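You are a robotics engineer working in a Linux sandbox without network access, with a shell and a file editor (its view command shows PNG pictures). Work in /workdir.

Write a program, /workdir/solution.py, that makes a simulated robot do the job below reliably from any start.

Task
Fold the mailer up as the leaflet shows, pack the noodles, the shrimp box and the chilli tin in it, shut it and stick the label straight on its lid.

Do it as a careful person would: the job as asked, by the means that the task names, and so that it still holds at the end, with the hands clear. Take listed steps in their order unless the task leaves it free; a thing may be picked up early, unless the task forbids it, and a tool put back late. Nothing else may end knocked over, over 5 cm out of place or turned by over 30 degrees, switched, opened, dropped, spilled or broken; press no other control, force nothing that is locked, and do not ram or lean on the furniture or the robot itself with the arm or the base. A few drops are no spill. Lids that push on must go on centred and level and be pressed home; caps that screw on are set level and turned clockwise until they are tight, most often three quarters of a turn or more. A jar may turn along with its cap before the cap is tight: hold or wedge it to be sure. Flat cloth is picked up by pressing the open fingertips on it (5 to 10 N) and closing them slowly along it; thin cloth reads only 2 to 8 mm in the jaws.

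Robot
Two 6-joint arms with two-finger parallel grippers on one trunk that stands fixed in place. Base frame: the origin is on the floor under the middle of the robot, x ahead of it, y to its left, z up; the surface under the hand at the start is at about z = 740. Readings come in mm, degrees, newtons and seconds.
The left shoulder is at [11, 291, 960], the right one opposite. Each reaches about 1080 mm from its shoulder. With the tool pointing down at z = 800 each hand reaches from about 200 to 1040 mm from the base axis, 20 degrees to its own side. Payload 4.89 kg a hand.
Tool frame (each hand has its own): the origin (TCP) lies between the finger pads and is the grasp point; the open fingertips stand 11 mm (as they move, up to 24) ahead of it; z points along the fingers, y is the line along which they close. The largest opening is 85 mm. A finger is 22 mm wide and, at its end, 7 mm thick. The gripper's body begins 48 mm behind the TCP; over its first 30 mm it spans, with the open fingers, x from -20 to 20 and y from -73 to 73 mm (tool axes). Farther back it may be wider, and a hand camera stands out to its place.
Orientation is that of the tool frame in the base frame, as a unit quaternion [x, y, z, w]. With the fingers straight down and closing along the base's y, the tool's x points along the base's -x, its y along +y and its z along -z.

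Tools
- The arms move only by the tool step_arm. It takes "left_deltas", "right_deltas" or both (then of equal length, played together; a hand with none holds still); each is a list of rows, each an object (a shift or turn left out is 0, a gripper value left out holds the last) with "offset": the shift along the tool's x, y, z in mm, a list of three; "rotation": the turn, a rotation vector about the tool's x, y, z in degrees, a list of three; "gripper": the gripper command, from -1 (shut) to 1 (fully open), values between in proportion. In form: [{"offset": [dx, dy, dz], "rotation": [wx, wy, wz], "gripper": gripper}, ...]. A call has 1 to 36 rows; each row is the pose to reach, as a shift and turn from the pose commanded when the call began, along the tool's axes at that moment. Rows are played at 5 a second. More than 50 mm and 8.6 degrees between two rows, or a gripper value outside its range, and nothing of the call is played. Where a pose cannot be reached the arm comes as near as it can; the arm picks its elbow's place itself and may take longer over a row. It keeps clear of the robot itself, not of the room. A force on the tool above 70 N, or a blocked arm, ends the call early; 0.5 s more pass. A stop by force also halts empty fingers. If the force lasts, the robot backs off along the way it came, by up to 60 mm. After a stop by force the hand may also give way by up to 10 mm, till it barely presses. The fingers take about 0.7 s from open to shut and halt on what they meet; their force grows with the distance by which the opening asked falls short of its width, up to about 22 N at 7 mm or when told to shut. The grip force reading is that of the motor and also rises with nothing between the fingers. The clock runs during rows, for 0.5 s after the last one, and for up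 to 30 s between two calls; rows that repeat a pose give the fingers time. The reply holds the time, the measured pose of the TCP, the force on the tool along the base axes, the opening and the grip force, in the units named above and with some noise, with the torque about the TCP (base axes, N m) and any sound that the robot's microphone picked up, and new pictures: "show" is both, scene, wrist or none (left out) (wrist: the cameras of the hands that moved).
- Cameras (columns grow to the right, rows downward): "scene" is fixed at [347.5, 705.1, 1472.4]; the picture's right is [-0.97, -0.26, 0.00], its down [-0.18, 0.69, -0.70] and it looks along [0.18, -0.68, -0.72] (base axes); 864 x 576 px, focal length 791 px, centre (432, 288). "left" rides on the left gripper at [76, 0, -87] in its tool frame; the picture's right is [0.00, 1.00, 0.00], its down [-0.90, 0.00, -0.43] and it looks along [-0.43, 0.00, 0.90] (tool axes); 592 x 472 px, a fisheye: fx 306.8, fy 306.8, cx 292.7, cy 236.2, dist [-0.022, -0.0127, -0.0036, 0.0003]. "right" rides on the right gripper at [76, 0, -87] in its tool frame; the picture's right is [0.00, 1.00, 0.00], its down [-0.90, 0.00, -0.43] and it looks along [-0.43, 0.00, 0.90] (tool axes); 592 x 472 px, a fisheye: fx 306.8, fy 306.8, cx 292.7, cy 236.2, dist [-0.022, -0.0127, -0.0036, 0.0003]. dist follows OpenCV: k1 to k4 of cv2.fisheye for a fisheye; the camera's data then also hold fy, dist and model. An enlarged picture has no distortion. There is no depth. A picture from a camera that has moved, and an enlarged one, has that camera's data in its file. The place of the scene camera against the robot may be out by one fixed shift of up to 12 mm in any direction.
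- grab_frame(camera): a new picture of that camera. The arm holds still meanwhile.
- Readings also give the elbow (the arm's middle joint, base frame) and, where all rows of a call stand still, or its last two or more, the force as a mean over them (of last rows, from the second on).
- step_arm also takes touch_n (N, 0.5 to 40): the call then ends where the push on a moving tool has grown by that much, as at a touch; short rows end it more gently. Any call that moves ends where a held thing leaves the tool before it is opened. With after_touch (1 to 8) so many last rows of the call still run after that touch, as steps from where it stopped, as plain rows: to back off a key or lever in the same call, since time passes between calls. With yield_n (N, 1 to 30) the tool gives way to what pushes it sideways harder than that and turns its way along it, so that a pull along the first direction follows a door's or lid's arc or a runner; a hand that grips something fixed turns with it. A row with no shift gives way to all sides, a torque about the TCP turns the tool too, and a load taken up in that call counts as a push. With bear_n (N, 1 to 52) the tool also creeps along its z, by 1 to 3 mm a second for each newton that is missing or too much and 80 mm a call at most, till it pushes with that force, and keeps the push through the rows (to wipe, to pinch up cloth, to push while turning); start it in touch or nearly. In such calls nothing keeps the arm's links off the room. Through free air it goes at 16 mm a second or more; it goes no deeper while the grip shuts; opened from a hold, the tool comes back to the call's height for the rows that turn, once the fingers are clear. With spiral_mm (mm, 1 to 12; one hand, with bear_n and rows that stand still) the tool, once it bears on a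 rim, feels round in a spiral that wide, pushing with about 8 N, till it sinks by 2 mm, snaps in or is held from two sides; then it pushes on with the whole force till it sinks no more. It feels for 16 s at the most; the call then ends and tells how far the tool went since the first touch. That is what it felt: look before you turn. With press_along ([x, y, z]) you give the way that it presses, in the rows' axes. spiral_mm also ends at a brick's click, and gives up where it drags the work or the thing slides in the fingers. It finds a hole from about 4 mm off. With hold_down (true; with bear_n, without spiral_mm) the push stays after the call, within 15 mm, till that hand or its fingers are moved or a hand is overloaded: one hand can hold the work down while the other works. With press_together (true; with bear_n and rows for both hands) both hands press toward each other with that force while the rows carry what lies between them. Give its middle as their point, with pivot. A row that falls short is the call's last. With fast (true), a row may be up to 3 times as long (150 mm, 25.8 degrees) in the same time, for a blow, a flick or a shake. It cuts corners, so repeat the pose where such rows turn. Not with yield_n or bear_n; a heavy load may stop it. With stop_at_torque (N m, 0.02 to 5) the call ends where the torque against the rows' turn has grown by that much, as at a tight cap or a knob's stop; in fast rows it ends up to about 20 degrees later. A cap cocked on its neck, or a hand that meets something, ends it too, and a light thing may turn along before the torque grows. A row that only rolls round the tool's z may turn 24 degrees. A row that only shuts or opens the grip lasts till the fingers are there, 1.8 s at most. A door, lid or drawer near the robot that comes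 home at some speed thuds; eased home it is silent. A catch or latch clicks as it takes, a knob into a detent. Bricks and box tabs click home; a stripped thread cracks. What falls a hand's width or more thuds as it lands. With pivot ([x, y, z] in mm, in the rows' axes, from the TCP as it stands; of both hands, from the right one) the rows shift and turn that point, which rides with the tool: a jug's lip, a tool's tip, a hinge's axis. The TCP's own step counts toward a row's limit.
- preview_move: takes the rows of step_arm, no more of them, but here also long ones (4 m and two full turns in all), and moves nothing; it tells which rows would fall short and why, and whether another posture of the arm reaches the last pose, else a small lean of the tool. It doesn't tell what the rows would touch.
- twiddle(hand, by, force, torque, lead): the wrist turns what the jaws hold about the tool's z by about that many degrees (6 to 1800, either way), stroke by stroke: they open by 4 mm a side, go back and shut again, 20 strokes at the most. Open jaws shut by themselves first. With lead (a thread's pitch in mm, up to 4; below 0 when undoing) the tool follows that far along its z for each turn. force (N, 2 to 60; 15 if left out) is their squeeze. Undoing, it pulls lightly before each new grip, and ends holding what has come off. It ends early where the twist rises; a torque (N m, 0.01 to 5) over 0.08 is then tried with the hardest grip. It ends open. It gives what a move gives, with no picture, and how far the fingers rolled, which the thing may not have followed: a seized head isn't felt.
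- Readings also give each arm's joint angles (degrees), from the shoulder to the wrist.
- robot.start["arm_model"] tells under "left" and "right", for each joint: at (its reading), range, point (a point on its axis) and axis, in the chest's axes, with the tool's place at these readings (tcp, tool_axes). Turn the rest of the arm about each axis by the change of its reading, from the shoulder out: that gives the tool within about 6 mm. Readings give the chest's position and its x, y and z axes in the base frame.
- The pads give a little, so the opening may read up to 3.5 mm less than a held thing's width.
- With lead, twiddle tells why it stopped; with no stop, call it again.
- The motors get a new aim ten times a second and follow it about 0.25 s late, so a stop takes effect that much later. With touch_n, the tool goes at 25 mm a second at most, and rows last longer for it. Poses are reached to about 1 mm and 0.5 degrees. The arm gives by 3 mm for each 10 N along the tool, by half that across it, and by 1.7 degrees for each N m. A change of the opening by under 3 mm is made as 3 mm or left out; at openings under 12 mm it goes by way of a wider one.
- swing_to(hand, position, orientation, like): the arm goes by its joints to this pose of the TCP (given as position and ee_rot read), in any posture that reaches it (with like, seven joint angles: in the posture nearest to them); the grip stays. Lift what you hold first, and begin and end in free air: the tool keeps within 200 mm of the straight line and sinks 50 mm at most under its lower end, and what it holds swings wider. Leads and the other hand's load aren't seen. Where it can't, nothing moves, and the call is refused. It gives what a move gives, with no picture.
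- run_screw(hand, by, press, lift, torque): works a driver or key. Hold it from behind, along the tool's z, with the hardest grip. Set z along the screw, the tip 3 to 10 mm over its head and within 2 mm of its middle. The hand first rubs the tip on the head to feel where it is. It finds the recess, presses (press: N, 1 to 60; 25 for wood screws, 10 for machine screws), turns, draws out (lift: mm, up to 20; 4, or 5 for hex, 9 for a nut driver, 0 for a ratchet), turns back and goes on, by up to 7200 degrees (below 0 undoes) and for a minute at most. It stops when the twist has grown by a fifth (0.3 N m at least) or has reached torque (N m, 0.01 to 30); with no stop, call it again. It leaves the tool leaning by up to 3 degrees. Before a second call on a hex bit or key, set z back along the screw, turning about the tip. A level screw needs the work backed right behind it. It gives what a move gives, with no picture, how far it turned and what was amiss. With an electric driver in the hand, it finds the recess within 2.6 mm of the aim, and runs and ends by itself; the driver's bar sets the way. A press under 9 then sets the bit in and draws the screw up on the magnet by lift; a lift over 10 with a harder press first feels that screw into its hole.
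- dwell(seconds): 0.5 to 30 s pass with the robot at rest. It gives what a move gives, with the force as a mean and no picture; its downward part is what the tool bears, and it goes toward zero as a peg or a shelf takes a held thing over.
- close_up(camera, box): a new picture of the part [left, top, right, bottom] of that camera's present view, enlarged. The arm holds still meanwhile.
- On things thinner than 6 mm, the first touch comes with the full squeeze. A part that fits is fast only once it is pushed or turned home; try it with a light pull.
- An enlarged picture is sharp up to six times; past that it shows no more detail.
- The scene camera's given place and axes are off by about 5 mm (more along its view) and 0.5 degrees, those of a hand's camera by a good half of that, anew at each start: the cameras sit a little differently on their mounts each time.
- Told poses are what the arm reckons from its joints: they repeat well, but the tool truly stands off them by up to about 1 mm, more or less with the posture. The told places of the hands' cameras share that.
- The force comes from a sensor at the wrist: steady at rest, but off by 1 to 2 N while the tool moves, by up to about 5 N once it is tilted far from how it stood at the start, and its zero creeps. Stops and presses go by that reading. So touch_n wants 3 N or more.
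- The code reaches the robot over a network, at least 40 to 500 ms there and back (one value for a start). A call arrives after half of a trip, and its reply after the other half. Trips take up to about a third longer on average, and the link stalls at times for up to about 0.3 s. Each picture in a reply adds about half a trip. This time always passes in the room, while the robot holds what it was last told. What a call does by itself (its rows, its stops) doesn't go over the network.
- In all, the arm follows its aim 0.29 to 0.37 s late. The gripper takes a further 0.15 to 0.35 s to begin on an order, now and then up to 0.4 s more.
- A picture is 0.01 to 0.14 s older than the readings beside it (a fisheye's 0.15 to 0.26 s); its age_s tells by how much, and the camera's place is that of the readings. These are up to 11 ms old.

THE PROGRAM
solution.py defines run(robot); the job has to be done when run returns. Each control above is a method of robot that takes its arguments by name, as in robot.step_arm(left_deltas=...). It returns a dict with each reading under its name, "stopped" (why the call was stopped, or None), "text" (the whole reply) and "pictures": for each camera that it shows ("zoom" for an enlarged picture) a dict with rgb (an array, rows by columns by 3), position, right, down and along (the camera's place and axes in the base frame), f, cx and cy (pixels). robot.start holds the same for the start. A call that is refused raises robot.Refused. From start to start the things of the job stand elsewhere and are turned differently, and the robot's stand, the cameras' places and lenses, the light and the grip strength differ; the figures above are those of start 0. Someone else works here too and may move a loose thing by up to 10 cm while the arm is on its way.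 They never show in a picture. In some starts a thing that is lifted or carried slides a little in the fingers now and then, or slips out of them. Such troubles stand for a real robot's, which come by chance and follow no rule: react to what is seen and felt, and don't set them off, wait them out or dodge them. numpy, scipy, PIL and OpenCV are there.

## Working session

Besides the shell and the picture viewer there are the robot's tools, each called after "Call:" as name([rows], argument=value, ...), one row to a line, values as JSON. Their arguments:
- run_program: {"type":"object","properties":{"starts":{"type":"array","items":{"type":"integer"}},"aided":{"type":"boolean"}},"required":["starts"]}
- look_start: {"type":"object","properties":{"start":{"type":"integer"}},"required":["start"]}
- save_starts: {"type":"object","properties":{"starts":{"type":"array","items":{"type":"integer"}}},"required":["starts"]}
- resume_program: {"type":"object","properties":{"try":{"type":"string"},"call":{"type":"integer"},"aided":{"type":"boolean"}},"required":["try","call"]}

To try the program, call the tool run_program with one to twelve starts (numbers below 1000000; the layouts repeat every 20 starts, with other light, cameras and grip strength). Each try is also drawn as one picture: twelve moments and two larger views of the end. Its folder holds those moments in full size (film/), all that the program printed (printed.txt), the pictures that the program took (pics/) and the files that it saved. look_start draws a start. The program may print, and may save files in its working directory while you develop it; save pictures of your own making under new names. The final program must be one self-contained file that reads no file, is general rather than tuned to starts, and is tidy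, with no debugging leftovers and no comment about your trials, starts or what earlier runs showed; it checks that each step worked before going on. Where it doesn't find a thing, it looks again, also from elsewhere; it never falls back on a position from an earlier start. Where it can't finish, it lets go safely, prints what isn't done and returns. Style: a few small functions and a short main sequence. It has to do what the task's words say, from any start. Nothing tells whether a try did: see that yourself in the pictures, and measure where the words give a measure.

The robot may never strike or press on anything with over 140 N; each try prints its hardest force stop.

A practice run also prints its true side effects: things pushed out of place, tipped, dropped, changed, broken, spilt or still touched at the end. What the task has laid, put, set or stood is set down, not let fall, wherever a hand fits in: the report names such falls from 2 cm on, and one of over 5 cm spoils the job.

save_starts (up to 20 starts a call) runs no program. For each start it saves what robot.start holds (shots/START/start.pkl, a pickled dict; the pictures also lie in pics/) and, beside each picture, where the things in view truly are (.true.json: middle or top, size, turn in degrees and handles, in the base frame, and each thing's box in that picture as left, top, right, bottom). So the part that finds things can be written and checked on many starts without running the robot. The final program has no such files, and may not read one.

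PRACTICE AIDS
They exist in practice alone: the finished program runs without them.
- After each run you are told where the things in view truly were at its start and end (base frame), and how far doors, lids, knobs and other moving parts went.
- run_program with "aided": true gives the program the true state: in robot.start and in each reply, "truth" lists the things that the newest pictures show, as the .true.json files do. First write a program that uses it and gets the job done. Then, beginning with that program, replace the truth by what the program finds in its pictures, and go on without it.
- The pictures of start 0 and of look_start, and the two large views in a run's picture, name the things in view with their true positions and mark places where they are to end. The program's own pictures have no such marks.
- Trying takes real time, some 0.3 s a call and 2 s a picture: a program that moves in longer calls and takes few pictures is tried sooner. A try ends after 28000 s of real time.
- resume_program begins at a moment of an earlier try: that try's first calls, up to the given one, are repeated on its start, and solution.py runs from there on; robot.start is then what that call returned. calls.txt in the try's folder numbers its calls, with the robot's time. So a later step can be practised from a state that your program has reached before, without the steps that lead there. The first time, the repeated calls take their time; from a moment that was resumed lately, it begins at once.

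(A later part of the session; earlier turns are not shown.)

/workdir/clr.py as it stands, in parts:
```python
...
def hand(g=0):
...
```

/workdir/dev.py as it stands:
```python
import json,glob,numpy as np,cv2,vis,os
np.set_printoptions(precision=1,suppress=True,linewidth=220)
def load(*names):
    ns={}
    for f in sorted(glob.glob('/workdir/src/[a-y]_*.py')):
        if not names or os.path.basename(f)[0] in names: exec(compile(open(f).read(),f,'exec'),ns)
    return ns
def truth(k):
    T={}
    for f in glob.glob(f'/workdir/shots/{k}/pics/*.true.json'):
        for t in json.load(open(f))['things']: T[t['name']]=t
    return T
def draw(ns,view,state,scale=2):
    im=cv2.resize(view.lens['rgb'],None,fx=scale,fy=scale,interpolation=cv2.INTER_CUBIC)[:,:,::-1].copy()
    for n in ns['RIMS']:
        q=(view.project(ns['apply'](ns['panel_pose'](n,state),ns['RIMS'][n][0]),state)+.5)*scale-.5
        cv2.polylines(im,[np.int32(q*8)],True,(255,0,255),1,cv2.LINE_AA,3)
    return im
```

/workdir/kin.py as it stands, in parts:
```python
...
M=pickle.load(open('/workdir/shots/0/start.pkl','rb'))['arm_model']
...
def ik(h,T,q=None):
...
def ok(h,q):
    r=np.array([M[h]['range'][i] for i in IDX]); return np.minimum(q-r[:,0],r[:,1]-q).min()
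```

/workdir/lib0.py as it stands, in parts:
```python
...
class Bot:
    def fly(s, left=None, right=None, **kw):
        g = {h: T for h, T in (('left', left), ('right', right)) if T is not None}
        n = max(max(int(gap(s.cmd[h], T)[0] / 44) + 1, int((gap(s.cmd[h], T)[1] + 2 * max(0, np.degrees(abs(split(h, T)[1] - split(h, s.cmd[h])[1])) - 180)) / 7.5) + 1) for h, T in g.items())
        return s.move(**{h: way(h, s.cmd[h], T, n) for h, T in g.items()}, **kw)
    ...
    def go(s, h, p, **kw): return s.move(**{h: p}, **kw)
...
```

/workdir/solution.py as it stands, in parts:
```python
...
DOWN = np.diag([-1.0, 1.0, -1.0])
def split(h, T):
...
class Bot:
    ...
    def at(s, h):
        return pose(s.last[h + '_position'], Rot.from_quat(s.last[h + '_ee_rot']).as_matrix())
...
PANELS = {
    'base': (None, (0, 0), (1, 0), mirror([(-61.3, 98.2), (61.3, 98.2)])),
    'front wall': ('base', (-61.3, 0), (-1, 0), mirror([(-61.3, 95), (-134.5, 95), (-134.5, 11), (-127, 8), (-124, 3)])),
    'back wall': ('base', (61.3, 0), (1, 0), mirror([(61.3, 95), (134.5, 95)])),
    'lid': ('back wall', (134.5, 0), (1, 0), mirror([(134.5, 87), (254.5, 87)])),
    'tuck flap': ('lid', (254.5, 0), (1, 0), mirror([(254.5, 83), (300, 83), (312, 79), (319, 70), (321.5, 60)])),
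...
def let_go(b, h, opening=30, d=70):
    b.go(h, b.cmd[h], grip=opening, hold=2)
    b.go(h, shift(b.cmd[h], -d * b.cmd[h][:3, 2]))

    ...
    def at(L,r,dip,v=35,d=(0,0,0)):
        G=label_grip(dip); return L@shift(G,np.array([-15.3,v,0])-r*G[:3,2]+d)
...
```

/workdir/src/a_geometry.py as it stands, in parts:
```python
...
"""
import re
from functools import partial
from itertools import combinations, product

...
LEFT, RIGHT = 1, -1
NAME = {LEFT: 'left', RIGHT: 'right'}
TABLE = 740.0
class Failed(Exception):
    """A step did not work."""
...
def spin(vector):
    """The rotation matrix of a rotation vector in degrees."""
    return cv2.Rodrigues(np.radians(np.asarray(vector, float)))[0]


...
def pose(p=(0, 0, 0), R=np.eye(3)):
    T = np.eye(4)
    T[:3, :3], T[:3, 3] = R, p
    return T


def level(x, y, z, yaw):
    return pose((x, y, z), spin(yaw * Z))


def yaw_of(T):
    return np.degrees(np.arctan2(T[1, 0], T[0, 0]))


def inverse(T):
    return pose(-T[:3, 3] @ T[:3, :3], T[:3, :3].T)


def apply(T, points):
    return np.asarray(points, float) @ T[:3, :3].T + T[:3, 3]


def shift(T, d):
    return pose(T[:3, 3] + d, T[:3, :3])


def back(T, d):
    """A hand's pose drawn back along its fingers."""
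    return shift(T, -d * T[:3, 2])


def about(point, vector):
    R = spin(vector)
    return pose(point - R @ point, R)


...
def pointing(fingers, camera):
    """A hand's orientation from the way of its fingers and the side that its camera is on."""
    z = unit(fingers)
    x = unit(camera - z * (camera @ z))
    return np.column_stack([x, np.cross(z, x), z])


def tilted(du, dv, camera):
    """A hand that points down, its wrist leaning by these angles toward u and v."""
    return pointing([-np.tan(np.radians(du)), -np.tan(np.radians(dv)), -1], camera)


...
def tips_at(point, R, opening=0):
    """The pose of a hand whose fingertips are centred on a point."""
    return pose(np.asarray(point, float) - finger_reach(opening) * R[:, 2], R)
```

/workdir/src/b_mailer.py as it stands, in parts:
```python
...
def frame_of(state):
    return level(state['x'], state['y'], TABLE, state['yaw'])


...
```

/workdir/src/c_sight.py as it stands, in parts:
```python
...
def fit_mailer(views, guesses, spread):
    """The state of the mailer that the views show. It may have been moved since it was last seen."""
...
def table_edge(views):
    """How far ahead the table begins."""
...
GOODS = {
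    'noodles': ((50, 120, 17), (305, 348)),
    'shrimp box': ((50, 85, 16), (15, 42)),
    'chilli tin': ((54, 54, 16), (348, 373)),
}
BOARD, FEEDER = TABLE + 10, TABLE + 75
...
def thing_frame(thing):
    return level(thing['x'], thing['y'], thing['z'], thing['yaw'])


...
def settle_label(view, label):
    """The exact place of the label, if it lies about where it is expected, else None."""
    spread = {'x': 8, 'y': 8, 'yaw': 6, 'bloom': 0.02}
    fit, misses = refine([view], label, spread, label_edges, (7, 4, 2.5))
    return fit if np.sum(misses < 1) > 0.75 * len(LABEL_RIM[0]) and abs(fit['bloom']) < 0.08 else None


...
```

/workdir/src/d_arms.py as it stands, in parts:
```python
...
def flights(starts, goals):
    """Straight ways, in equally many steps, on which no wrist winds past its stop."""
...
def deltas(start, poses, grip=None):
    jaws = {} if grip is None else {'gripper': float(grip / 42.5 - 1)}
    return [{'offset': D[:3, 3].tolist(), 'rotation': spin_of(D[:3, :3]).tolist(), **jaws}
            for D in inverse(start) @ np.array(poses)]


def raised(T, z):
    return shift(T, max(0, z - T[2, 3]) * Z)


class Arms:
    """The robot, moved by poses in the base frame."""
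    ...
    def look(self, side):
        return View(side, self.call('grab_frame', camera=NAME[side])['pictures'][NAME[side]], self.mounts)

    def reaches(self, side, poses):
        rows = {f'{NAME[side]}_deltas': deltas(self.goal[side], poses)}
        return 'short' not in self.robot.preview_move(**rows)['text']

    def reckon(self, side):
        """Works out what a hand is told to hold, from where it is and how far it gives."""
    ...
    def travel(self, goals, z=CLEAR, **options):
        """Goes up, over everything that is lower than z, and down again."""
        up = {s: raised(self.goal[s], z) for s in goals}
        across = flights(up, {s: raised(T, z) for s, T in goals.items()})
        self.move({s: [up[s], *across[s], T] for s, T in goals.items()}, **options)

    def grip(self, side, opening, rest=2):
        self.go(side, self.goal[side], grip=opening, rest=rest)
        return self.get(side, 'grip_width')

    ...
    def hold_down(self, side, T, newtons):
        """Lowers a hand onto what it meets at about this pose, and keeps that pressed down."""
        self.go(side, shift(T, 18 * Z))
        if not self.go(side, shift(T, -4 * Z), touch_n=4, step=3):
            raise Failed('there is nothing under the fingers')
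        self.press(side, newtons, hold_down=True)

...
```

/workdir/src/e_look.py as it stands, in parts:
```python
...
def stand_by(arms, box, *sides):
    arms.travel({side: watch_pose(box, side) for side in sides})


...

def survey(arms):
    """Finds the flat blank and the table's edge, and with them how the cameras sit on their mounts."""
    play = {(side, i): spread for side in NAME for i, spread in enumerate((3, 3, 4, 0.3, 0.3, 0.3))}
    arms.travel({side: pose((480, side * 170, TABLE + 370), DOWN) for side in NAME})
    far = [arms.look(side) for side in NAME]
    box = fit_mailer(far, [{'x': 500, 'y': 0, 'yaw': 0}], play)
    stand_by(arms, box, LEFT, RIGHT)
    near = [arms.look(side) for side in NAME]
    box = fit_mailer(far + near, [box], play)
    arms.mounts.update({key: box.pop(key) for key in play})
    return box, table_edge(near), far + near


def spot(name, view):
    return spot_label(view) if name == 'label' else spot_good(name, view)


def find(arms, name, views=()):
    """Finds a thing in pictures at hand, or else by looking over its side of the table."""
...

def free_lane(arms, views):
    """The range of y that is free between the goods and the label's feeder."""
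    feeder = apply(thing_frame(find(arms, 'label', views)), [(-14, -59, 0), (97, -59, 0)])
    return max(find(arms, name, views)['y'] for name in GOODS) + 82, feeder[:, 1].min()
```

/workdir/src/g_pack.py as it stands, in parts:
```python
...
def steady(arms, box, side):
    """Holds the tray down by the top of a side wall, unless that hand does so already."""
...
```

```bash
cd /workdir && cat > src/i_label.py <<'EOF'
# ---------------------------------------------------------------- labelling

LABEL_ON_LID = level(-1, -22, 78, 0)


def label_grip(turn, dip=35):
    """The left hand, turned to come from the left, on the label's near left corner, which it bends up by dip."""
    aside = np.sin(np.radians(turn))
    flat = tips_at((-26.3 - 11 * aside, 30 - 4 * aside, 0), spin(-turn * Z) @ pointing(X, Y))
    return about(-15.3 * X, dip * Y) @ flat


def take_label(arms):
    """Pinches the label where it juts out from the feeder and peels it off. Returns the hand's turn."""
    label = find(arms, 'label', [arms.look(LEFT)])
    arms.travel({LEFT: pose((label['x'] - 10, label['y'] - 20, FEEDER + 110), tilted(0, 0, Y))}, grip=38)
    L = thing_frame(find(arms, 'label', [arms.look(LEFT)]))

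    def way(turn):
        return [L @ shift(label_grip(turn), d) for d in ((-60, 0, 90), (-60, 0, 0), (-25, 0, 0), (0, 0, 0))]

    turn = next((t for t in (0, 30, 45, 60) if arms.reaches(LEFT, way(t))), None)
    if turn is None:
        raise Failed('the label is out of reach')
    arms.fly({LEFT: way(turn)[0]})
    arms.go(LEFT, *way(turn)[1:3], step=25)
    if arms.go(LEFT, way(turn)[3], step=5, touch_n=6):
        raise Failed('the fingers do not get round the label')
    arms.grip(LEFT, 0, 3)
    arms.go(LEFT, L @ shift(label_grip(turn), (1, -2, 14)), step=2)
    arms.go(LEFT, L @ shift(label_grip(turn), (1, -2, 90)), step=15)
    return turn


def lay_label(arms, L, turn):
    """Sets the far edge of the hanging label on the lid, and swings the rest down about that edge."""
    def held(height):
        return L @ shift(label_grip(turn), (61.3 - np.sqrt(61.3 ** 2 - min(height, 47) ** 2), 0, height))

    arms.travel({LEFT: held(70)}, z=TABLE + 190)
    arms.go(LEFT, *map(held, (54, 47, 42, 36, 30, 23, 15, 5, 1)), step=5, rest=1)
    arms.travel({RIGHT: L @ tips_at((5, -25, 50), tilted(0, -35, -Y))}, z=TABLE + 140, grip=0)
    arms.hold_down(RIGHT, L @ tips_at((5, -5, 3), tilted(0, -35, -Y)), 12)
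    steep = L @ shift(label_grip(turn, 55), Z)
    arms.go(LEFT, *(L @ shift(label_grip(turn, dip), Z) for dip in (42, 49)), steep)
    arms.grip(LEFT, 12, 3)
    arms.go(LEFT, shift(steep, L[:3, :3] @ spin(55 * Y) @ [-30, 0, 0]), step=2)
    arms.go(LEFT, back(arms.goal[LEFT], 40), step=8)


def smooth_label(arms, L):
    """Presses the label down all over with the shut right hand."""
    for u, v in product((-31, 0, 31), (-31, 0, 31)):
        tips = L @ tips_at((u, v, 0), tilted(0, -10, -Y))
        arms.go(RIGHT, raised(arms.goal[RIGHT], tips[2, 3] + 15), shift(tips, 15 * Z))
        arms.go(RIGHT, shift(tips, -5 * Z), step=4, touch_n=8)


def stick_label(arms, box):
    steady(arms, box, RIGHT)
    L = frame_of(box) @ LABEL_ON_LID
    lay_label(arms, L, take_label(arms))
    stand_by(arms, box, LEFT)
    smooth_label(arms, L)
    stand_by(arms, box, RIGHT)
    wanted = {'x': L[0, 3], 'y': L[1, 3], 'z': L[2, 3], 'yaw': yaw_of(L)}
    if not any(settle_label(arms.look(side), wanted) for side in NAME):
        raise Failed('the label is not seen straight on the lid')
EOF
cat > tmp/t10.py <<'EOF'
import sys; sys.path.insert(0,'/workdir')
from dev import *
import kin,clr
ns=load(); globals().update(ns)
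EDGE=[286,378,352,372,296,328,378,376,276,392,284,482,416,470,330,330,388,274,280,385]
def cloud(T,g): return apply(T,np.vstack(list(clr.hand(g).values())))
def boxdist(P,lo,hi): 
    d=np.maximum(np.array(lo)-P,P-np.array(hi)); return np.where((d>0).any(1),np.linalg.norm(np.maximum(d,0),axis=1),d.max(1)).min()
if __name__=='__main__':
  for t in (0,30,45,60,72):
    lay=lambda dip,g: round(boxdist(apply(LABEL_ON_LID@shift(label_grip(t,dip),Z),np.vstack([v for k,v in clr.hand(g).items() if k!='tip'])),(-63,-100,-300),(63,100,77.7)),1)
    tip=lambda dip,g: round(boxdist(apply(LABEL_ON_LID@shift(label_grip(t,dip),Z),clr.hand(g)['tip']),(-63,-100,-300),(63,100,77.7)),1)
    print(t,'lay link',lay(35,0),lay(45,0),lay(55,12),'tip',tip(35,0),tip(45,0),tip(55,12),'take: feeder',round(boxdist(cloud(label_grip(t),38),(-14,-59,-75),(97,59,-1)),1),'plate',round(boxdist(cloud(label_grip(t),38),(-22.5,-50,-3),(0,50,-1)),1),'label',round(boxdist(cloud(label_grip(t),38),(-46,-46,-.2),(46,46,.2)),1),'lowest',cloud(label_grip(t),38)[:,2].min().round())
  for k in range(20):
    T=truth(k); l=T['label']; L=level(*l['centre'],l['yaw']+90); out=[k]
    for t in (0,30,45,60):
        m=[]
        for d in ((-60,0,90),(-60,0,0),(0,0,0)):
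            q,e=kin.ik('left',L@shift(label_grip(t),d)); m.append(kin.ok('left',q) if e<.01 else -99)
        out+=[t,np.round(m)]
    lo=max(T[n]['centre'][1] for n in GOODS)+82; hi=apply(L,[(-14,-59,0),(97,-59,0)])[:,1].min()
    B=level(EDGE[k]+140,(lo+hi)/2,TABLE,0)
    out+=['lay',[round(kin.ok('left',kin.ik('left',B@LABEL_ON_LID@label_grip(t))[0])) for t in (0,30,45,60)],round(lo),round(hi)]
    print(*out)
EOF
python tmp/t10.py
```

```text
0 lay link 16.3 24.1 29.1 tip 0.8 4.5 3.1 take: feeder 21.9 plate 14.6 label 1.6 lowest -16.0
30 lay link 8.5 15.7 21.2 tip 1.5 4.5 3.1 take: feeder 21.8 plate 14.6 label 1.2 lowest -15.0
45 lay link 0.9 7.9 13.1 tip 1.4 4.5 3.1 take: feeder 21.7 plate 14.5 label 1.2 lowest -17.0
60 lay link -6.5 -1.7 3.2 tip 1.1 4.5 3.1 take: feeder 21.6 plate 14.4 label 1.2 lowest -28.0
72 lay link -13.7 -9.4 -5.1 tip 0.6 4.2 3.1 take: feeder 21.4 plate 14.3 label 1.2 lowest -40.0
0 0 [15. 15. 18.] 30 [ -2. -13.  -4.] 45 [-47. -46. -20.] 60 [-99. -45.  -9.] lay [36, 23, 15, 8] -283 232
1 0 [12. 12. 22.] 30 [ 1.  1. 16.] 45 [13. 13.  3.] 60 [30. 30. 26.] lay [35, 24, 23, 24] -228 287
2 0 [ 0.  2. 12.] 30 [ 5.  2. 12.] 45 [0. 0. 7.] 60 [24. 24. 15.] lay [28, 17, 16, 20] -226 360
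3 0 [19. 17. 25.] 30 [14. 14.  3.] 45 [28. 28. 22.] 60 [38. 38. 35.] lay [42, 31, 27, 23] -293 235
4 0 [ 4.  6. 12.] 30 [-16. -40.   2.] 45 [ -9. -33.   2.] 60 [ 3. -3.  5.] lay [20, 7, 1, 9] -195 377
5 0 [ 4.  1. 11.] 30 [14. 14. -0.] 45 [28. 28. 20.] 60 [38. 38. 34.] lay [26, 15, 11, 16] -213 340
6 0 [ 6.  5. 14.] 30 [11. 11. -3.] 45 [26. 26. 18.] 60 [37. 37. 33.] lay [34, 24, 23, 24] -242 313
7 0 [ 6.  7. 17.] 30 [ 9.  9. 23.] 45 [ 8.  8. -4.] 60 [28. 28. 22.] lay [33, 22, 22, 24] -233 326
8 0 [ -6. -11.   3.] 30 [13.  9. -4.] 45 [27. 22. 16.] 60 [37. 35. 32.] lay [17, -1, -8, 4] -203 407
9 0 [11. 13. 19.] 30 [-2. -1. 11.] 45 [-3.  1. 11.] 60 [ 3.  2. 13.] lay [42, 35, 31, 26] -330 236
10 0 [ 3. -1.  5.] 30 [29. 25. 18.] 45 [37. 37. 31.] 60 [42. 42. 39.] lay [31, 19, 9, 6] -251 266
11 0 [24. 23. 31.] 30 [11. 11.  0.] 45 [27. 27. 21.] 60 [37. 37. 34.] lay [38, 30, 32, 37] -212 405
12 0 [13. 14. 22.] 30 [ 6.  8. 18.] 45 [ 8.  9. 20.] 60 [ 5.  5. 21.] lay [37, 27, 27, 31] -254 341
13 0 [25. 26. 36.] 30 [27. 27. 38.] 45 [29. 29. 39.] 60 [-0. -0.  1.] lay [48, 41, 39, 37] -286 237
14 0 [ 3. -1.  8.] 30 [20. 20.  7.] 45 [31. 31. 24.] 60 [39. 39. 36.] lay [23, 12, 10, 14] -208 389
15 0 [ 0.  3. 12.] 30 [ 3.  0. 12.] 45 [-2. -2. 11.] 60 [22. 22. 13.] lay [21, 11, 10, 13] -183 389
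16 0 [-0. -1. 10.] 30 [4. 4. 4.] 45 [22. 22. 12.] 60 [34. 34. 30.] lay [29, 19, 20, 23] -194 364
17 0 [-99. -99. -92.] 30 [  8. -29.  -0.] 45 [15.  8. 12.] 60 [24. 19. 25.] lay [25, 13, 1, 2] -245 339
18 0 [ -21. -101.  -18.] 30 [  8. -27. -25.] 45 [  6. -28.   1.] 60 [ 13. -40.  14.] lay [17, -1, -7, 4] -185 402
19 0 [12. 12. 23.] 30 [19. 19.  9.] 45 [31. 31. 25.] 60 [40. 40. 37.] lay [25, 16, 17, 20] -175 403
```

```bash
cd /workdir && python - <<'EOF'
import kin; print([kin.M['left']['range'][i] for i in kin.IDX],[kin.M['left']['at'][i] for i in kin.IDX])
EOF
cat > tmp/t11.py <<'EOF'
from t10 import *
for k in range(20):
    T=truth(k); l=T['label']; L=level(*l['centre'],l['yaw']+90); out=[k,int(l['yaw']+90)]
    for t,dip in ((0,35),(0,45),(30,35),(30,45),(45,35),(45,45),(60,35),(60,45)):
        m=[]; q,e=kin.ik('left',pose((l['centre'][0]-10,l['centre'][1]-20,925),tilted(0,0,Y)))
        A=pose((l['centre'][0]-10,l['centre'][1]-20,925),tilted(0,0,Y))
        for P in flights({1:A},{1:L@shift(label_grip(t,dip),(-22,0,70))})[1]+[L@shift(label_grip(t,dip),d) for d in ((-22,0,0),(0,0,0),(0,0,90))]:
            q,e=kin.ik('left',P,q); r=np.array([kin.M['left']['range'][i] for i in kin.IDX]); m.append(np.minimum(q-r[:,0],r[:,1]-q) if e<.01 else [-99]*6)
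        m=np.min(m,0); out+=[f'|{t},{dip}: {m.min():.0f}(j{m.argmin()})']
    print(*out)
EOF
cd tmp && python t11.py
```

```text
[[-170.0, 170.0], [-95.0, 112.0], [2.0, 164.0], [-66.0, 273.0], [-170.0, 170.0], [-175.0, 175.0]] [20.63, 29.78, 76.17, 105.96, 90.01, 20.64]
0 33 |0,35: 16(j2) |0,45: 16(j2) |30,35: -8(j3) |30,45: 0(j2) |45,35: -30(j3) |45,45: -11(j3) |60,35: -20(j3) |60,45: -10(j2)
1 -15 |0,35: 17(j2) |0,45: 21(j2) |30,35: 11(j5) |30,45: 17(j5) |45,35: -4(j5) |45,45: -5(j5) |60,35: 0(j5) |60,45: -0(j5)
2 7 |0,35: 7(j2) |0,45: 10(j2) |30,35: 8(j2) |30,45: 12(j2) |45,35: 1(j5) |45,45: 11(j5) |60,35: 0(j5) |60,45: -1(j5)
3 -34 |0,35: 22(j2) |0,45: 25(j2) |30,35: -5(j5) |30,45: -4(j5) |45,35: 22(j5) |45,45: 0(j5) |60,35: 35(j5) |60,45: 23(j5)
4 32 |0,35: 8(j2) |0,45: 9(j2) |30,35: -7(j3) |30,45: -2(j2) |45,35: -6(j2) |45,45: -2(j2) |60,35: -0(j5) |60,45: 4(j2)
5 -16 |0,35: 7(j2) |0,45: 11(j2) |30,35: -3(j5) |30,45: -3(j5) |45,35: 20(j5) |45,45: -2(j5) |60,35: 34(j5) |60,45: 21(j5)
6 -19 |0,35: 10(j2) |0,45: 13(j2) |30,35: -3(j5) |30,45: -1(j5) |45,35: 18(j5) |45,45: -3(j5) |60,35: 33(j5) |60,45: -2(j5)
7 -6 |0,35: 13(j2) |0,45: 16(j2) |30,35: 19(j2) |30,45: 23(j2) |45,35: -4(j5) |45,45: 1(j5) |60,35: -2(j5) |60,45: -2(j5)
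8 -1 |0,35: -2(j2) |0,45: 2(j2) |30,35: -4(j5) |30,45: 2(j5) |45,35: 16(j5) |45,45: -5(j5) |60,35: 32(j5) |60,45: -2(j5)
9 17 |0,35: 15(j2) |0,45: 17(j2) |30,35: 5(j2) |30,45: 7(j2) |45,35: 4(j2) |45,45: 7(j2) |60,35: 7(j2) |60,45: 11(j2)
10 -31 |0,35: 2(j2) |0,45: 6(j2) |30,35: 18(j5) |30,45: 5(j5) |45,35: 31(j5) |45,45: 18(j5) |60,35: 39(j5) |60,45: 27(j5)
11 -20 |0,35: 28(j2) |0,45: 30(j2) |30,35: -3(j5) |30,45: -4(j5) |45,35: 21(j5) |45,45: -0(j5) |60,35: 34(j5) |60,45: 22(j5)
12 19 |0,35: 18(j2) |0,45: 20(j2) |30,35: 12(j2) |30,45: 15(j2) |45,35: 14(j2) |45,45: 17(j2) |60,35: 15(j5) |60,45: 22(j5)
13 -4 |0,35: 31(j2) |0,45: 34(j2) |30,35: 33(j2) |30,45: 36(j2) |45,35: 36(j5) |45,45: 37(j5) |60,35: -3(j5) |60,45: 7(j5)
14 -13 |0,35: 5(j2) |0,45: 8(j2) |30,35: 7(j5) |30,45: -5(j5) |45,35: 24(j5) |45,45: -3(j5) |60,35: 36(j5) |60,45: 23(j5)
15 12 |0,35: 7(j2) |0,45: 10(j2) |30,35: 7(j2) |30,45: 11(j2) |45,35: 4(j5) |45,45: 14(j5) |60,35: 1(j5) |60,45: -0(j5)
16 -7 |0,35: 5(j2) |0,45: 9(j2) |30,35: -3(j5) |30,45: 8(j5) |45,35: 1(j5) |45,45: -1(j5) |60,35: 30(j5) |60,45: -3(j5)
17 -1 |0,35: -50(j1) |0,45: -99(j0) |30,35: -1(j2) |30,45: -4(j5) |45,35: 11(j2) |45,45: 1(j5) |60,35: 22(j2) |60,45: 22(j5)
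18 22 |0,35: -39(j3) |0,45: -7(j2) |30,35: -16(j2) |30,45: -9(j2) |45,35: -1(j5) |45,45: -2(j5) |60,35: 12(j2) |60,45: -2(j5)
19 -21 |0,35: 21(j2) |0,45: 23(j2) |30,35: 9(j5) |30,45: -2(j5) |45,35: 25(j5) |45,45: 13(j5) |60,35: 37(j5) |60,45: 24(j5)
```

```bash
cd /workdir && sed -i 's/spin(-turn \* Z) @ pointing(X, Y))/spin(-turn * Z) @ pointing(X, -Y))/' src/i_label.py && cat > tmp/t11.py <<'EOF'
from t10 import *
from scipy.spatial import cKDTree
r=np.array([kin.M['left']['range'][i] for i in kin.IDX])
def margin(path,q=None):
    m=[]
    for P in path:
        q,e=kin.ik('left',P,q); m.append(np.minimum(q-r[:,0],r[:,1]-q) if e<.01 else [-99]*6)
    m=np.min(m,0); return f'{m.min():.0f}(j{m.argmin()})'
for t in (0,30,45,60):
    st=cloud(tips_at((-18,-103,72),tilted(0,-25,-Y),60),60); ho=cloud(LABEL_ON_LID@tips_at((5,-5,3),tilted(0,-35,-Y)),0)
    print(t,[round(cKDTree(o).query(cloud(LABEL_ON_LID@label_grip(t,d),0))[0].min()) for o in (st,ho) for d in (35,45,55)])
for k in range(20):
    T=truth(k); l=T['label']; L=level(*l['centre'],l['yaw']+90); out=[k,int(l['yaw']+90)]
    lo=max(T[n]['centre'][1] for n in GOODS)+82; hi=apply(L,[(-14,-59,0),(97,-59,0)])[:,1].min()
    B=level(EDGE[k]+140,(lo+hi)/2,TABLE,0)
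    for t,dip in ((0,35),(30,35),(45,35),(60,35)):
        A=pose((l['centre'][0]-30,l['centre'][1],925),tilted(0,0,-Y))
        out+=[f'|{t}:',margin(flights({1:A},{1:L@shift(label_grip(t,dip),(-22,0,70))})[1]+[L@shift(label_grip(t,dip),d) for d in ((-22,0,0),(0,0,0),(0,0,90))]),
              margin(flights({1:L@shift(label_grip(t,dip),(0,0,90))},{1:B@LABEL_ON_LID@shift(label_grip(t),90*Z)})[1]+[B@LABEL_ON_LID@label_grip(t,d) for d in (35,55)])]
    print(*out)
EOF
cd tmp && python t11.py
```

```text
0 [33, 32, 29, 24, 23, 15]
30 [90, 91, 92, 31, 29, 28]
45 [91, 92, 93, 35, 33, 31]
60 [93, 94, 95, 34, 33, 32]
0 33 |0: 16(j2) 18(j2) |30: -8(j3) 2(j2) |45: -30(j3) -3(j2) |60: -20(j3) -5(j2)
1 -15 |0: 17(j2) 17(j2) |30: 27(j2) 15(j2) |45: 40(j2) 17(j2) |60: 50(j2) 20(j2)
2 7 |0: 7(j2) 9(j2) |30: 8(j2) 4(j2) |45: 16(j2) 6(j2) |60: 30(j2) 10(j2)
3 -34 |0: 22(j2) 19(j2) |30: 41(j2) 20(j2) |45: 52(j2) 22(j2) |60: 55(j2) 23(j3)
4 32 |0: 8(j2) 9(j2) |30: -7(j3) -5(j2) |45: -6(j2) -8(j2) |60: 2(j2) -3(j2)
5 -16 |0: 7(j2) 5(j2) |30: 24(j2) 3(j2) |45: 37(j2) 5(j2) |60: 44(j2) 8(j2)
6 -19 |0: 10(j2) 10(j2) |30: 27(j2) 11(j2) |45: 39(j2) 14(j2) |60: 46(j2) 18(j2)
7 -6 |0: 13(j2) 14(j2) |30: 19(j2) 12(j2) |45: 30(j2) 13(j2) |60: 43(j2) 17(j2)
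8 -1 |0: -2(j2) -5(j2) |30: 12(j2) -10(j2) |45: 25(j2) -9(j2) |60: 34(j2) -4(j2)
9 17 |0: 15(j2) 19(j2) |30: 5(j2) 9(j2) |45: 4(j2) 9(j2) |60: 7(j2) 11(j2)
10 -31 |0: 2(j2) -0(j2) |30: 27(j2) 1(j2) |45: 35(j2) 3(j2) |60: 38(j2) 6(j3)
11 -20 |0: 28(j2) 22(j2) |30: 47(j2) 24(j2) |45: 58(j2) 27(j2) |60: 61(j2) 31(j2)
12 19 |0: 18(j2) 21(j2) |30: 12(j2) 14(j2) |45: 14(j2) 15(j2) |60: 21(j2) 18(j2)
13 -4 |0: 31(j2) 34(j2) |30: 33(j2) 32(j2) |45: 38(j2) 34(j2) |60: 48(j2) 37(j3)
14 -13 |0: 5(j2) 1(j2) |30: 24(j2) 0(j2) |45: 36(j2) 2(j2) |60: 41(j2) 6(j2)
15 12 |0: 7(j2) 8(j2) |30: 7(j2) 0(j2) |45: 15(j2) 1(j2) |60: 28(j2) 5(j2)
16 -7 |0: 5(j2) 7(j2) |30: 17(j2) 8(j2) |45: 31(j2) 10(j2) |60: 40(j2) 15(j2)
17 -1 |0: -50(j1) -14(j2) |30: -1(j2) -13(j2) |45: 11(j2) -10(j2) |60: 22(j2) -4(j2)
18 22 |0: -39(j3) -7(j2) |30: -16(j2) -15(j2) |45: -1(j2) -13(j2) |60: 12(j2) -6(j2)
19 -21 |0: 21(j2) 11(j2) |30: 42(j2) 10(j2) |45: 51(j2) 12(j2) |60: 53(j2) 15(j2)
```

```bash
cd /workdir && cat > src/i_label.py <<'EOF'
# ---------------------------------------------------------------- labelling

LABEL_ON_LID = level(-1, -22, 78, 0)


def label_grip(turn, dip=35):
    """The left hand, turned to come from the left, on the label's near left corner, which it bends up by dip."""
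    aside = np.sin(np.radians(turn))
    flat = tips_at((-26.3 - 11 * aside, 30 - 4 * aside, 0), spin(-turn * Z) @ pointing(X, -Y))
    return about(-15.3 * X, dip * Y) @ flat


def take_label(arms):
    """Pinches the label where it juts out from the feeder and peels it off. Returns the hand's turn."""
    label = find(arms, 'label', [arms.look(LEFT)])
    arms.travel({LEFT: pose((label['x'] - 20, label['y'] + 15, FEEDER + 110), tilted(0, 0, -Y))}, grip=38)
    L = thing_frame(find(arms, 'label', [arms.look(LEFT)]))

    def way(turn):
        return [L @ shift(label_grip(turn), d) for d in ((-24, 0, 60), (-24, 0, 0), (0, 0, 0))]

    turn = next((t for t in (0, 30, 45, 60) if arms.reaches(LEFT, way(t))), None)
    if turn is None:
        raise Failed('the label is out of reach')
    above, before, grip = way(turn)
    arms.fly({LEFT: above})
    arms.go(LEFT, before, step=20)
    if arms.go(LEFT, grip, step=5, touch_n=6):
        raise Failed('the fingers do not get round the label')
    arms.grip(LEFT, 0, 3)
    arms.go(LEFT, shift(grip, L[:3, :3] @ (1, -2, 14)), step=2)
    arms.go(LEFT, shift(grip, L[:3, :3] @ (1, -2, 90)), step=15)
    return turn


def lay_label(arms, L, turn):
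    """Sets the far edge of the hanging label on the lid, and swings the rest down about that edge."""
    def held(height):
        ahead = 61.3 - np.sqrt(61.3 ** 2 - min(height, 47) ** 2)
        return L @ shift(label_grip(turn, np.interp(height, [1, 36], [55, 35])), (ahead, 0, height))

    for T in (arms.goal[LEFT], held(90)):
        arms.fly({LEFT: shift(T, max(0, 570 - T[0, 3]) * X)})
    arms.go(LEFT, held(90), held(70))
    arms.go(LEFT, *map(held, (54, 47, 42, 36, 30, 23, 15, 5, 1)), step=5, rest=1)
    arms.let_go(RIGHT, 60)
    arms.travel({RIGHT: L @ tips_at((5, -25, 50), tilted(0, -35, -Y))}, z=TABLE + 140, grip=0)
    arms.hold_down(RIGHT, L @ tips_at((5, -5, 3), tilted(0, -35, -Y)), 12)
    arms.grip(LEFT, 12, 3)
    arms.go(LEFT, back(held(1), 30), step=3)
    arms.go(LEFT, back(held(1), 70), step=8)


def smooth_label(arms, L):
    """Presses the label down all over with the shut right hand."""
    for u, v in product((-31, 0, 31), (-31, 0, 31)):
        tips = L @ tips_at((u, v, 0), tilted(0, -10, -Y))
        arms.go(RIGHT, raised(arms.goal[RIGHT], tips[2, 3] + 20), shift(tips, 20 * Z), shift(tips, 8 * Z))
        arms.go(RIGHT, shift(tips, -5 * Z), step=4, touch_n=8)


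def stick_label(arms, box):
    steady(arms, box, RIGHT)
    L = frame_of(box) @ LABEL_ON_LID
    lay_label(arms, L, take_label(arms))
    stand_by(arms, box, LEFT)
    smooth_label(arms, L)
    stand_by(arms, box, RIGHT)
    wanted = {'x': L[0, 3], 'y': L[1, 3], 'z': L[2, 3], 'yaw': yaw_of(L)}
    if not any(settle_label(arms.look(side), wanted) for side in NAME):
        raise Failed('the label is not seen straight on the lid')
EOF
cat > src/j_main.py <<'EOF'
# ---------------------------------------------------------------- the job

def retreat(arms):
    """Sets down what a hand carries, lets go and draws both hands clear."""
    for side in NAME:
        with suppress(Failed):
            if arms.loads.pop(side, None):
                arms.go(side, shift(arms.goal[side], -150 * Z), step=5, touch_n=5)
            if arms.goal[side][2, 3] < CLEAR:
                arms.let_go(side, min(arms.get(side, 'grip_width') + 15, 85))
                arms.go(side, raised(arms.goal[side], CLEAR))


def attempt(arms, box, step, *arguments):
    """Does a step; if it fails, lets go, sees how the mailer stands now and tries again."""
    for tries_left in (2, 1, 0):
        try:
            return step(arms, box, *arguments)
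        except Failed as trouble:
            print(f'Trouble: {trouble}.')
            retreat(arms)
            if not tries_left:
                raise
        if box:
            stand_by(arms, box, LEFT, RIGHT)
            inspect(arms, box, NAME, {name: box[name] for name in PANELS if name in box})


def plan(edge, low, high):
    """The steps of the job, given the table's edge and the range of y that is free."""
    middle = (low + high) / 2
    y = min(low + 290, middle + 25)
    return {
        'fold the front wall': (fold_front, edge, y),
        'fold the back wall': (fold_back,),
        'fold the right side': (fold_side, RIGHT, edge + 120, y),
        'fold the left side': (fold_side, LEFT, edge + 120, min(y, high - 330)),
        'place the tray': (place_tray, max(edge + 140, 450), middle),
        'pack the noodles': (pack, 'noodles', 3),
        'pack the shrimp box': (pack, 'shrimp box', 20),
        'pack the chilli tin': (pack, 'chilli tin', 36),
        'fold the right wing': (fold_wing, RIGHT),
        'fold the left wing': (fold_wing, LEFT),
        'crease the flap': (crease_flap,),
        'shut the lid': (shut_lid,),
        'stick on the label': (stick_label,),
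    }


def run(robot):
    arms, box = Arms(robot), {}
    steps = plan(0, 0, 0)
    try:
        steps = plan(*attempt(arms, box, survey))
        for name in list(steps):
            attempt(arms, box, *steps[name])
            del steps[name]
    except (Failed, robot.Refused) as trouble:
        retreat(arms)
        print(f"Stopped, as {trouble}. Not done: {', '.join(steps)}.")
EOF
python - <<'EOF'
s=open('/workdir/src/a_geometry.py').read()
s=s.replace("import re\nfrom functools","import re\nfrom contextlib import suppress\nfrom functools").replace("from itertools import combinations, product","from itertools import product")
open('/workdir/src/a_geometry.py','w').write(s)
s=open('/workdir/src/c_sight.py').read()
s=s.replace("label_edges, (7, 4, 2.5))","label_edges, (10, 5, 2.5))")
open('/workdir/src/c_sight.py','w').write(s)
s=open('/workdir/src/e_look.py').read()
a=s.index('def survey'); b=s.index('def spot(')
c=s.index('def free_lane')
s=s[:a]+s[b:c]+'''def survey(arms, box):
    """Finds the flat blank, and on it how the cameras sit on their mounts.

    Returns where the table begins, and the range of y that is free between the goods and the feeder."""
    play = {(side, i): spread for side in NAME for i, spread in enumerate((3, 3, 4, 0.3, 0.3, 0.3))}
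    arms.mounts.clear()
    arms.travel({side: pose((480, side * 170, TABLE + 370), DOWN) for side in NAME})
    far = [arms.look(side) for side in NAME]
    blank = fit_mailer(far, [{'x': 500, 'y': 0, 'yaw': 0}], play)
    stand_by(arms, blank, LEFT, RIGHT)
    near = [arms.look(side) for side in NAME]
    blank = fit_mailer(far + near, [blank], play)
    arms.mounts.update({key: blank.pop(key) for key in play})
    box.update(blank)
    feeder = apply(thing_frame(find(arms, 'label', far)), [(-14, -59, 0), (97, -59, 0)])
    goods = max(find(arms, name, far)['y'] for name in GOODS)
    stand_by(arms, box, LEFT, RIGHT)
    return table_edge(near), goods + 82, feeder[:, 1].min()
'''
open('/workdir/src/e_look.py','w').write(s)
EOF
cat > src/z_dev.py <<'EOF'
# ================================================================ development only
import time, traceback
np.set_printoptions(precision=1, suppress=True, linewidth=200)
TRUTH, CALLS = {}, [0]
_call, _inspect, _attempt, _spot, _misfit = Arms.call, inspect, attempt, spot, misfit

def call(self, control, **a):
    r = _call(self, control, **a); CALLS[0] += 1
    for t in r.get('truth') or []: TRUTH[t['name']] = t
    if r['stopped'] and 'as was asked' not in r['stopped']: print('    stop', CALLS[0], r['stopped'][:100])
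    for l in r['text'].split('\n'):
        if 'out of reach' in l or 'heard' in l: print('    ', CALLS[0], l[:200])
    return r
Arms.call = call

def reaches(self, side, poses):
    text = self.robot.preview_move(**{f'{NAME[side]}_deltas': deltas(self.goal[side], poses)})['text']; CALLS[0] += 1
    print('    preview', text[:300].replace('\n', ' | '))
    return REACH(text)
REACH = lambda text: 'short' not in text
Arms.reaches = reaches

def tname(n): return 'mailer ' + {'flap': 'tuck flap'}.get(n, n.replace('wing', 'lid wing'))
def abbr(k): return ''.join(w[0] for w in k.split()).upper() if ' ' in k else k
LAST = [0]
def misfit(v, s):
    LAST[0] = _misfit(v, s)
    if LAST[0] >= 0.03: print('    misfit', round(LAST[0], 3), {abbr(k): round(x) for k, x in s.items() if isinstance(k, str)})
    return LAST[0]

def inspect(arms, box, sides, expected=()):
    TRUTH.clear(); t0 = time.process_time()
    B = _inspect(arms, box, sides, expected)
    m = TRUTH.get('mailer')
    err = np.array([box['x'] - m['centre'][0], box['y'] - m['centre'][1], (box['yaw'] - m['yaw']) % 180 - 90]) if m else ''
    print('  see', CALLS[0], np.array([box[k] for k in ('x', 'y', 'yaw')]), 'err', err, f'mf {LAST[0]:.3f} {time.process_time() - t0:.1f}s',
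          *(f"{abbr(k)}={box[k]:.0f}/{TRUTH.get(tname(k), {}).get('now', '?')}" for k in dict(expected)))
    return B

def spot(name, view):
    r = _spot(name, view); t = TRUTH.get(name)
    print('  spot', CALLS[0], name, r and np.array([r['x'], r['y'], r['z'], r['yaw'], r['merit']]), r and t and np.array([r['x'] - t['centre'][0], r['y'] - t['centre'][1], (r['yaw'] - t['yaw'] + 45) % 90 - 45]))
    return r

def show(arms, box, tag, *keys, cams=('scene',)):
    TRUTH.clear()
    for c in cams: arms.call('grab_frame', camera=c)
    B = frame_of(box)
    print('  ', tag, *(x for s in NAME for x in (NAME[s][0], apply(inverse(B) @ arms.at(s), [0, 0, 24]), arms.get(s, 'contact_force'))),
          *(f"{abbr(n[7:])}={t['now']}" for n, t in TRUTH.items() if 'now' in t and abs(t['now']) > 4 and (not keys or any(k in n for k in keys))))

def attempt(arms, box, step, *a):
    print(f"== {step.__name__} {a and np.array(a)} call {CALLS[0]} t {arms.read.get('t')}")
    r = _attempt(arms, box, step, *a)
    if r: STATE['plan'] = [float(x) for x in r]; print('  plan', np.array(r), 'mounts', np.array([[arms.mounts[s, i] for i in range(6)] for s in NAME]).round(1).tolist())
    STATE.update(box={k: float(x) for k, x in box.items()}, mounts={k: float(x) for k, x in arms.mounts.items()})
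    open('states.txt', 'a').write(repr((CALLS[0], step.__name__, STATE)) + '\n')
    return r

STATE = {}
def run(robot):
    if RESUME:
        CALLS[0] = RESUME[0] + 1; STATE.update(RESUME[2]); robot.start.update(robot.dwell(seconds=0.5))
    arms, box = Arms(robot), dict(STATE.get('box', {}))
    arms.mounts.update(STATE.get('mounts', {}))
    if RESUME:
        arms.unsure.update(NAME); [arms.reckon(s) for s in NAME]
    try:
        steps = list(plan(*(STATE.get('plan') or attempt(arms, box, survey))).values())
        for i in STEPS: attempt(arms, box, *steps[i])
        EXTRA(arms, box)
    except (Failed, robot.Refused) as trouble:
        print('GAVE UP', trouble); traceback.print_exc(limit=-2)
    print('end call', CALLS[0], 't', arms.read.get('t'))
EXTRA = lambda arms, box: None
EOF
cat > build.py <<'EOF'
"build.py final | build.py STEPS [run_dir call] : STEPS is a python expression"
import sys,glob,os
src='\n\n'.join(open(f).read() for f in sorted(glob.glob('/workdir/src/[a-y]_*.py')))
if sys.argv[1]!='final':
    res=None
    if len(sys.argv)>3:
        res=next(r for r in map(eval,open(glob.glob(f'/workdir/runs/{sys.argv[2]}*/states.txt')[0])) if r[0]==int(sys.argv[3]))
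    src+='\n\n'+open('/workdir/src/z_dev.py').read()+f'\nSTEPS = {list(eval(sys.argv[1]))}\nRESUME = {res!r}\n'
    if os.path.exists('/workdir/src/zz_extra.py'): src+=open('/workdir/src/zz_extra.py').read()
compile(src,'solution.py','exec'); open('/workdir/solution.py','w').write(src); print(len(src.split('\n')),'lines')
EOF
python build.py 'range(2)'; python -m pyflakes solution.py 2>&1 | head
```

```text
1235 lines
python3.13: No module named pyflakes
```

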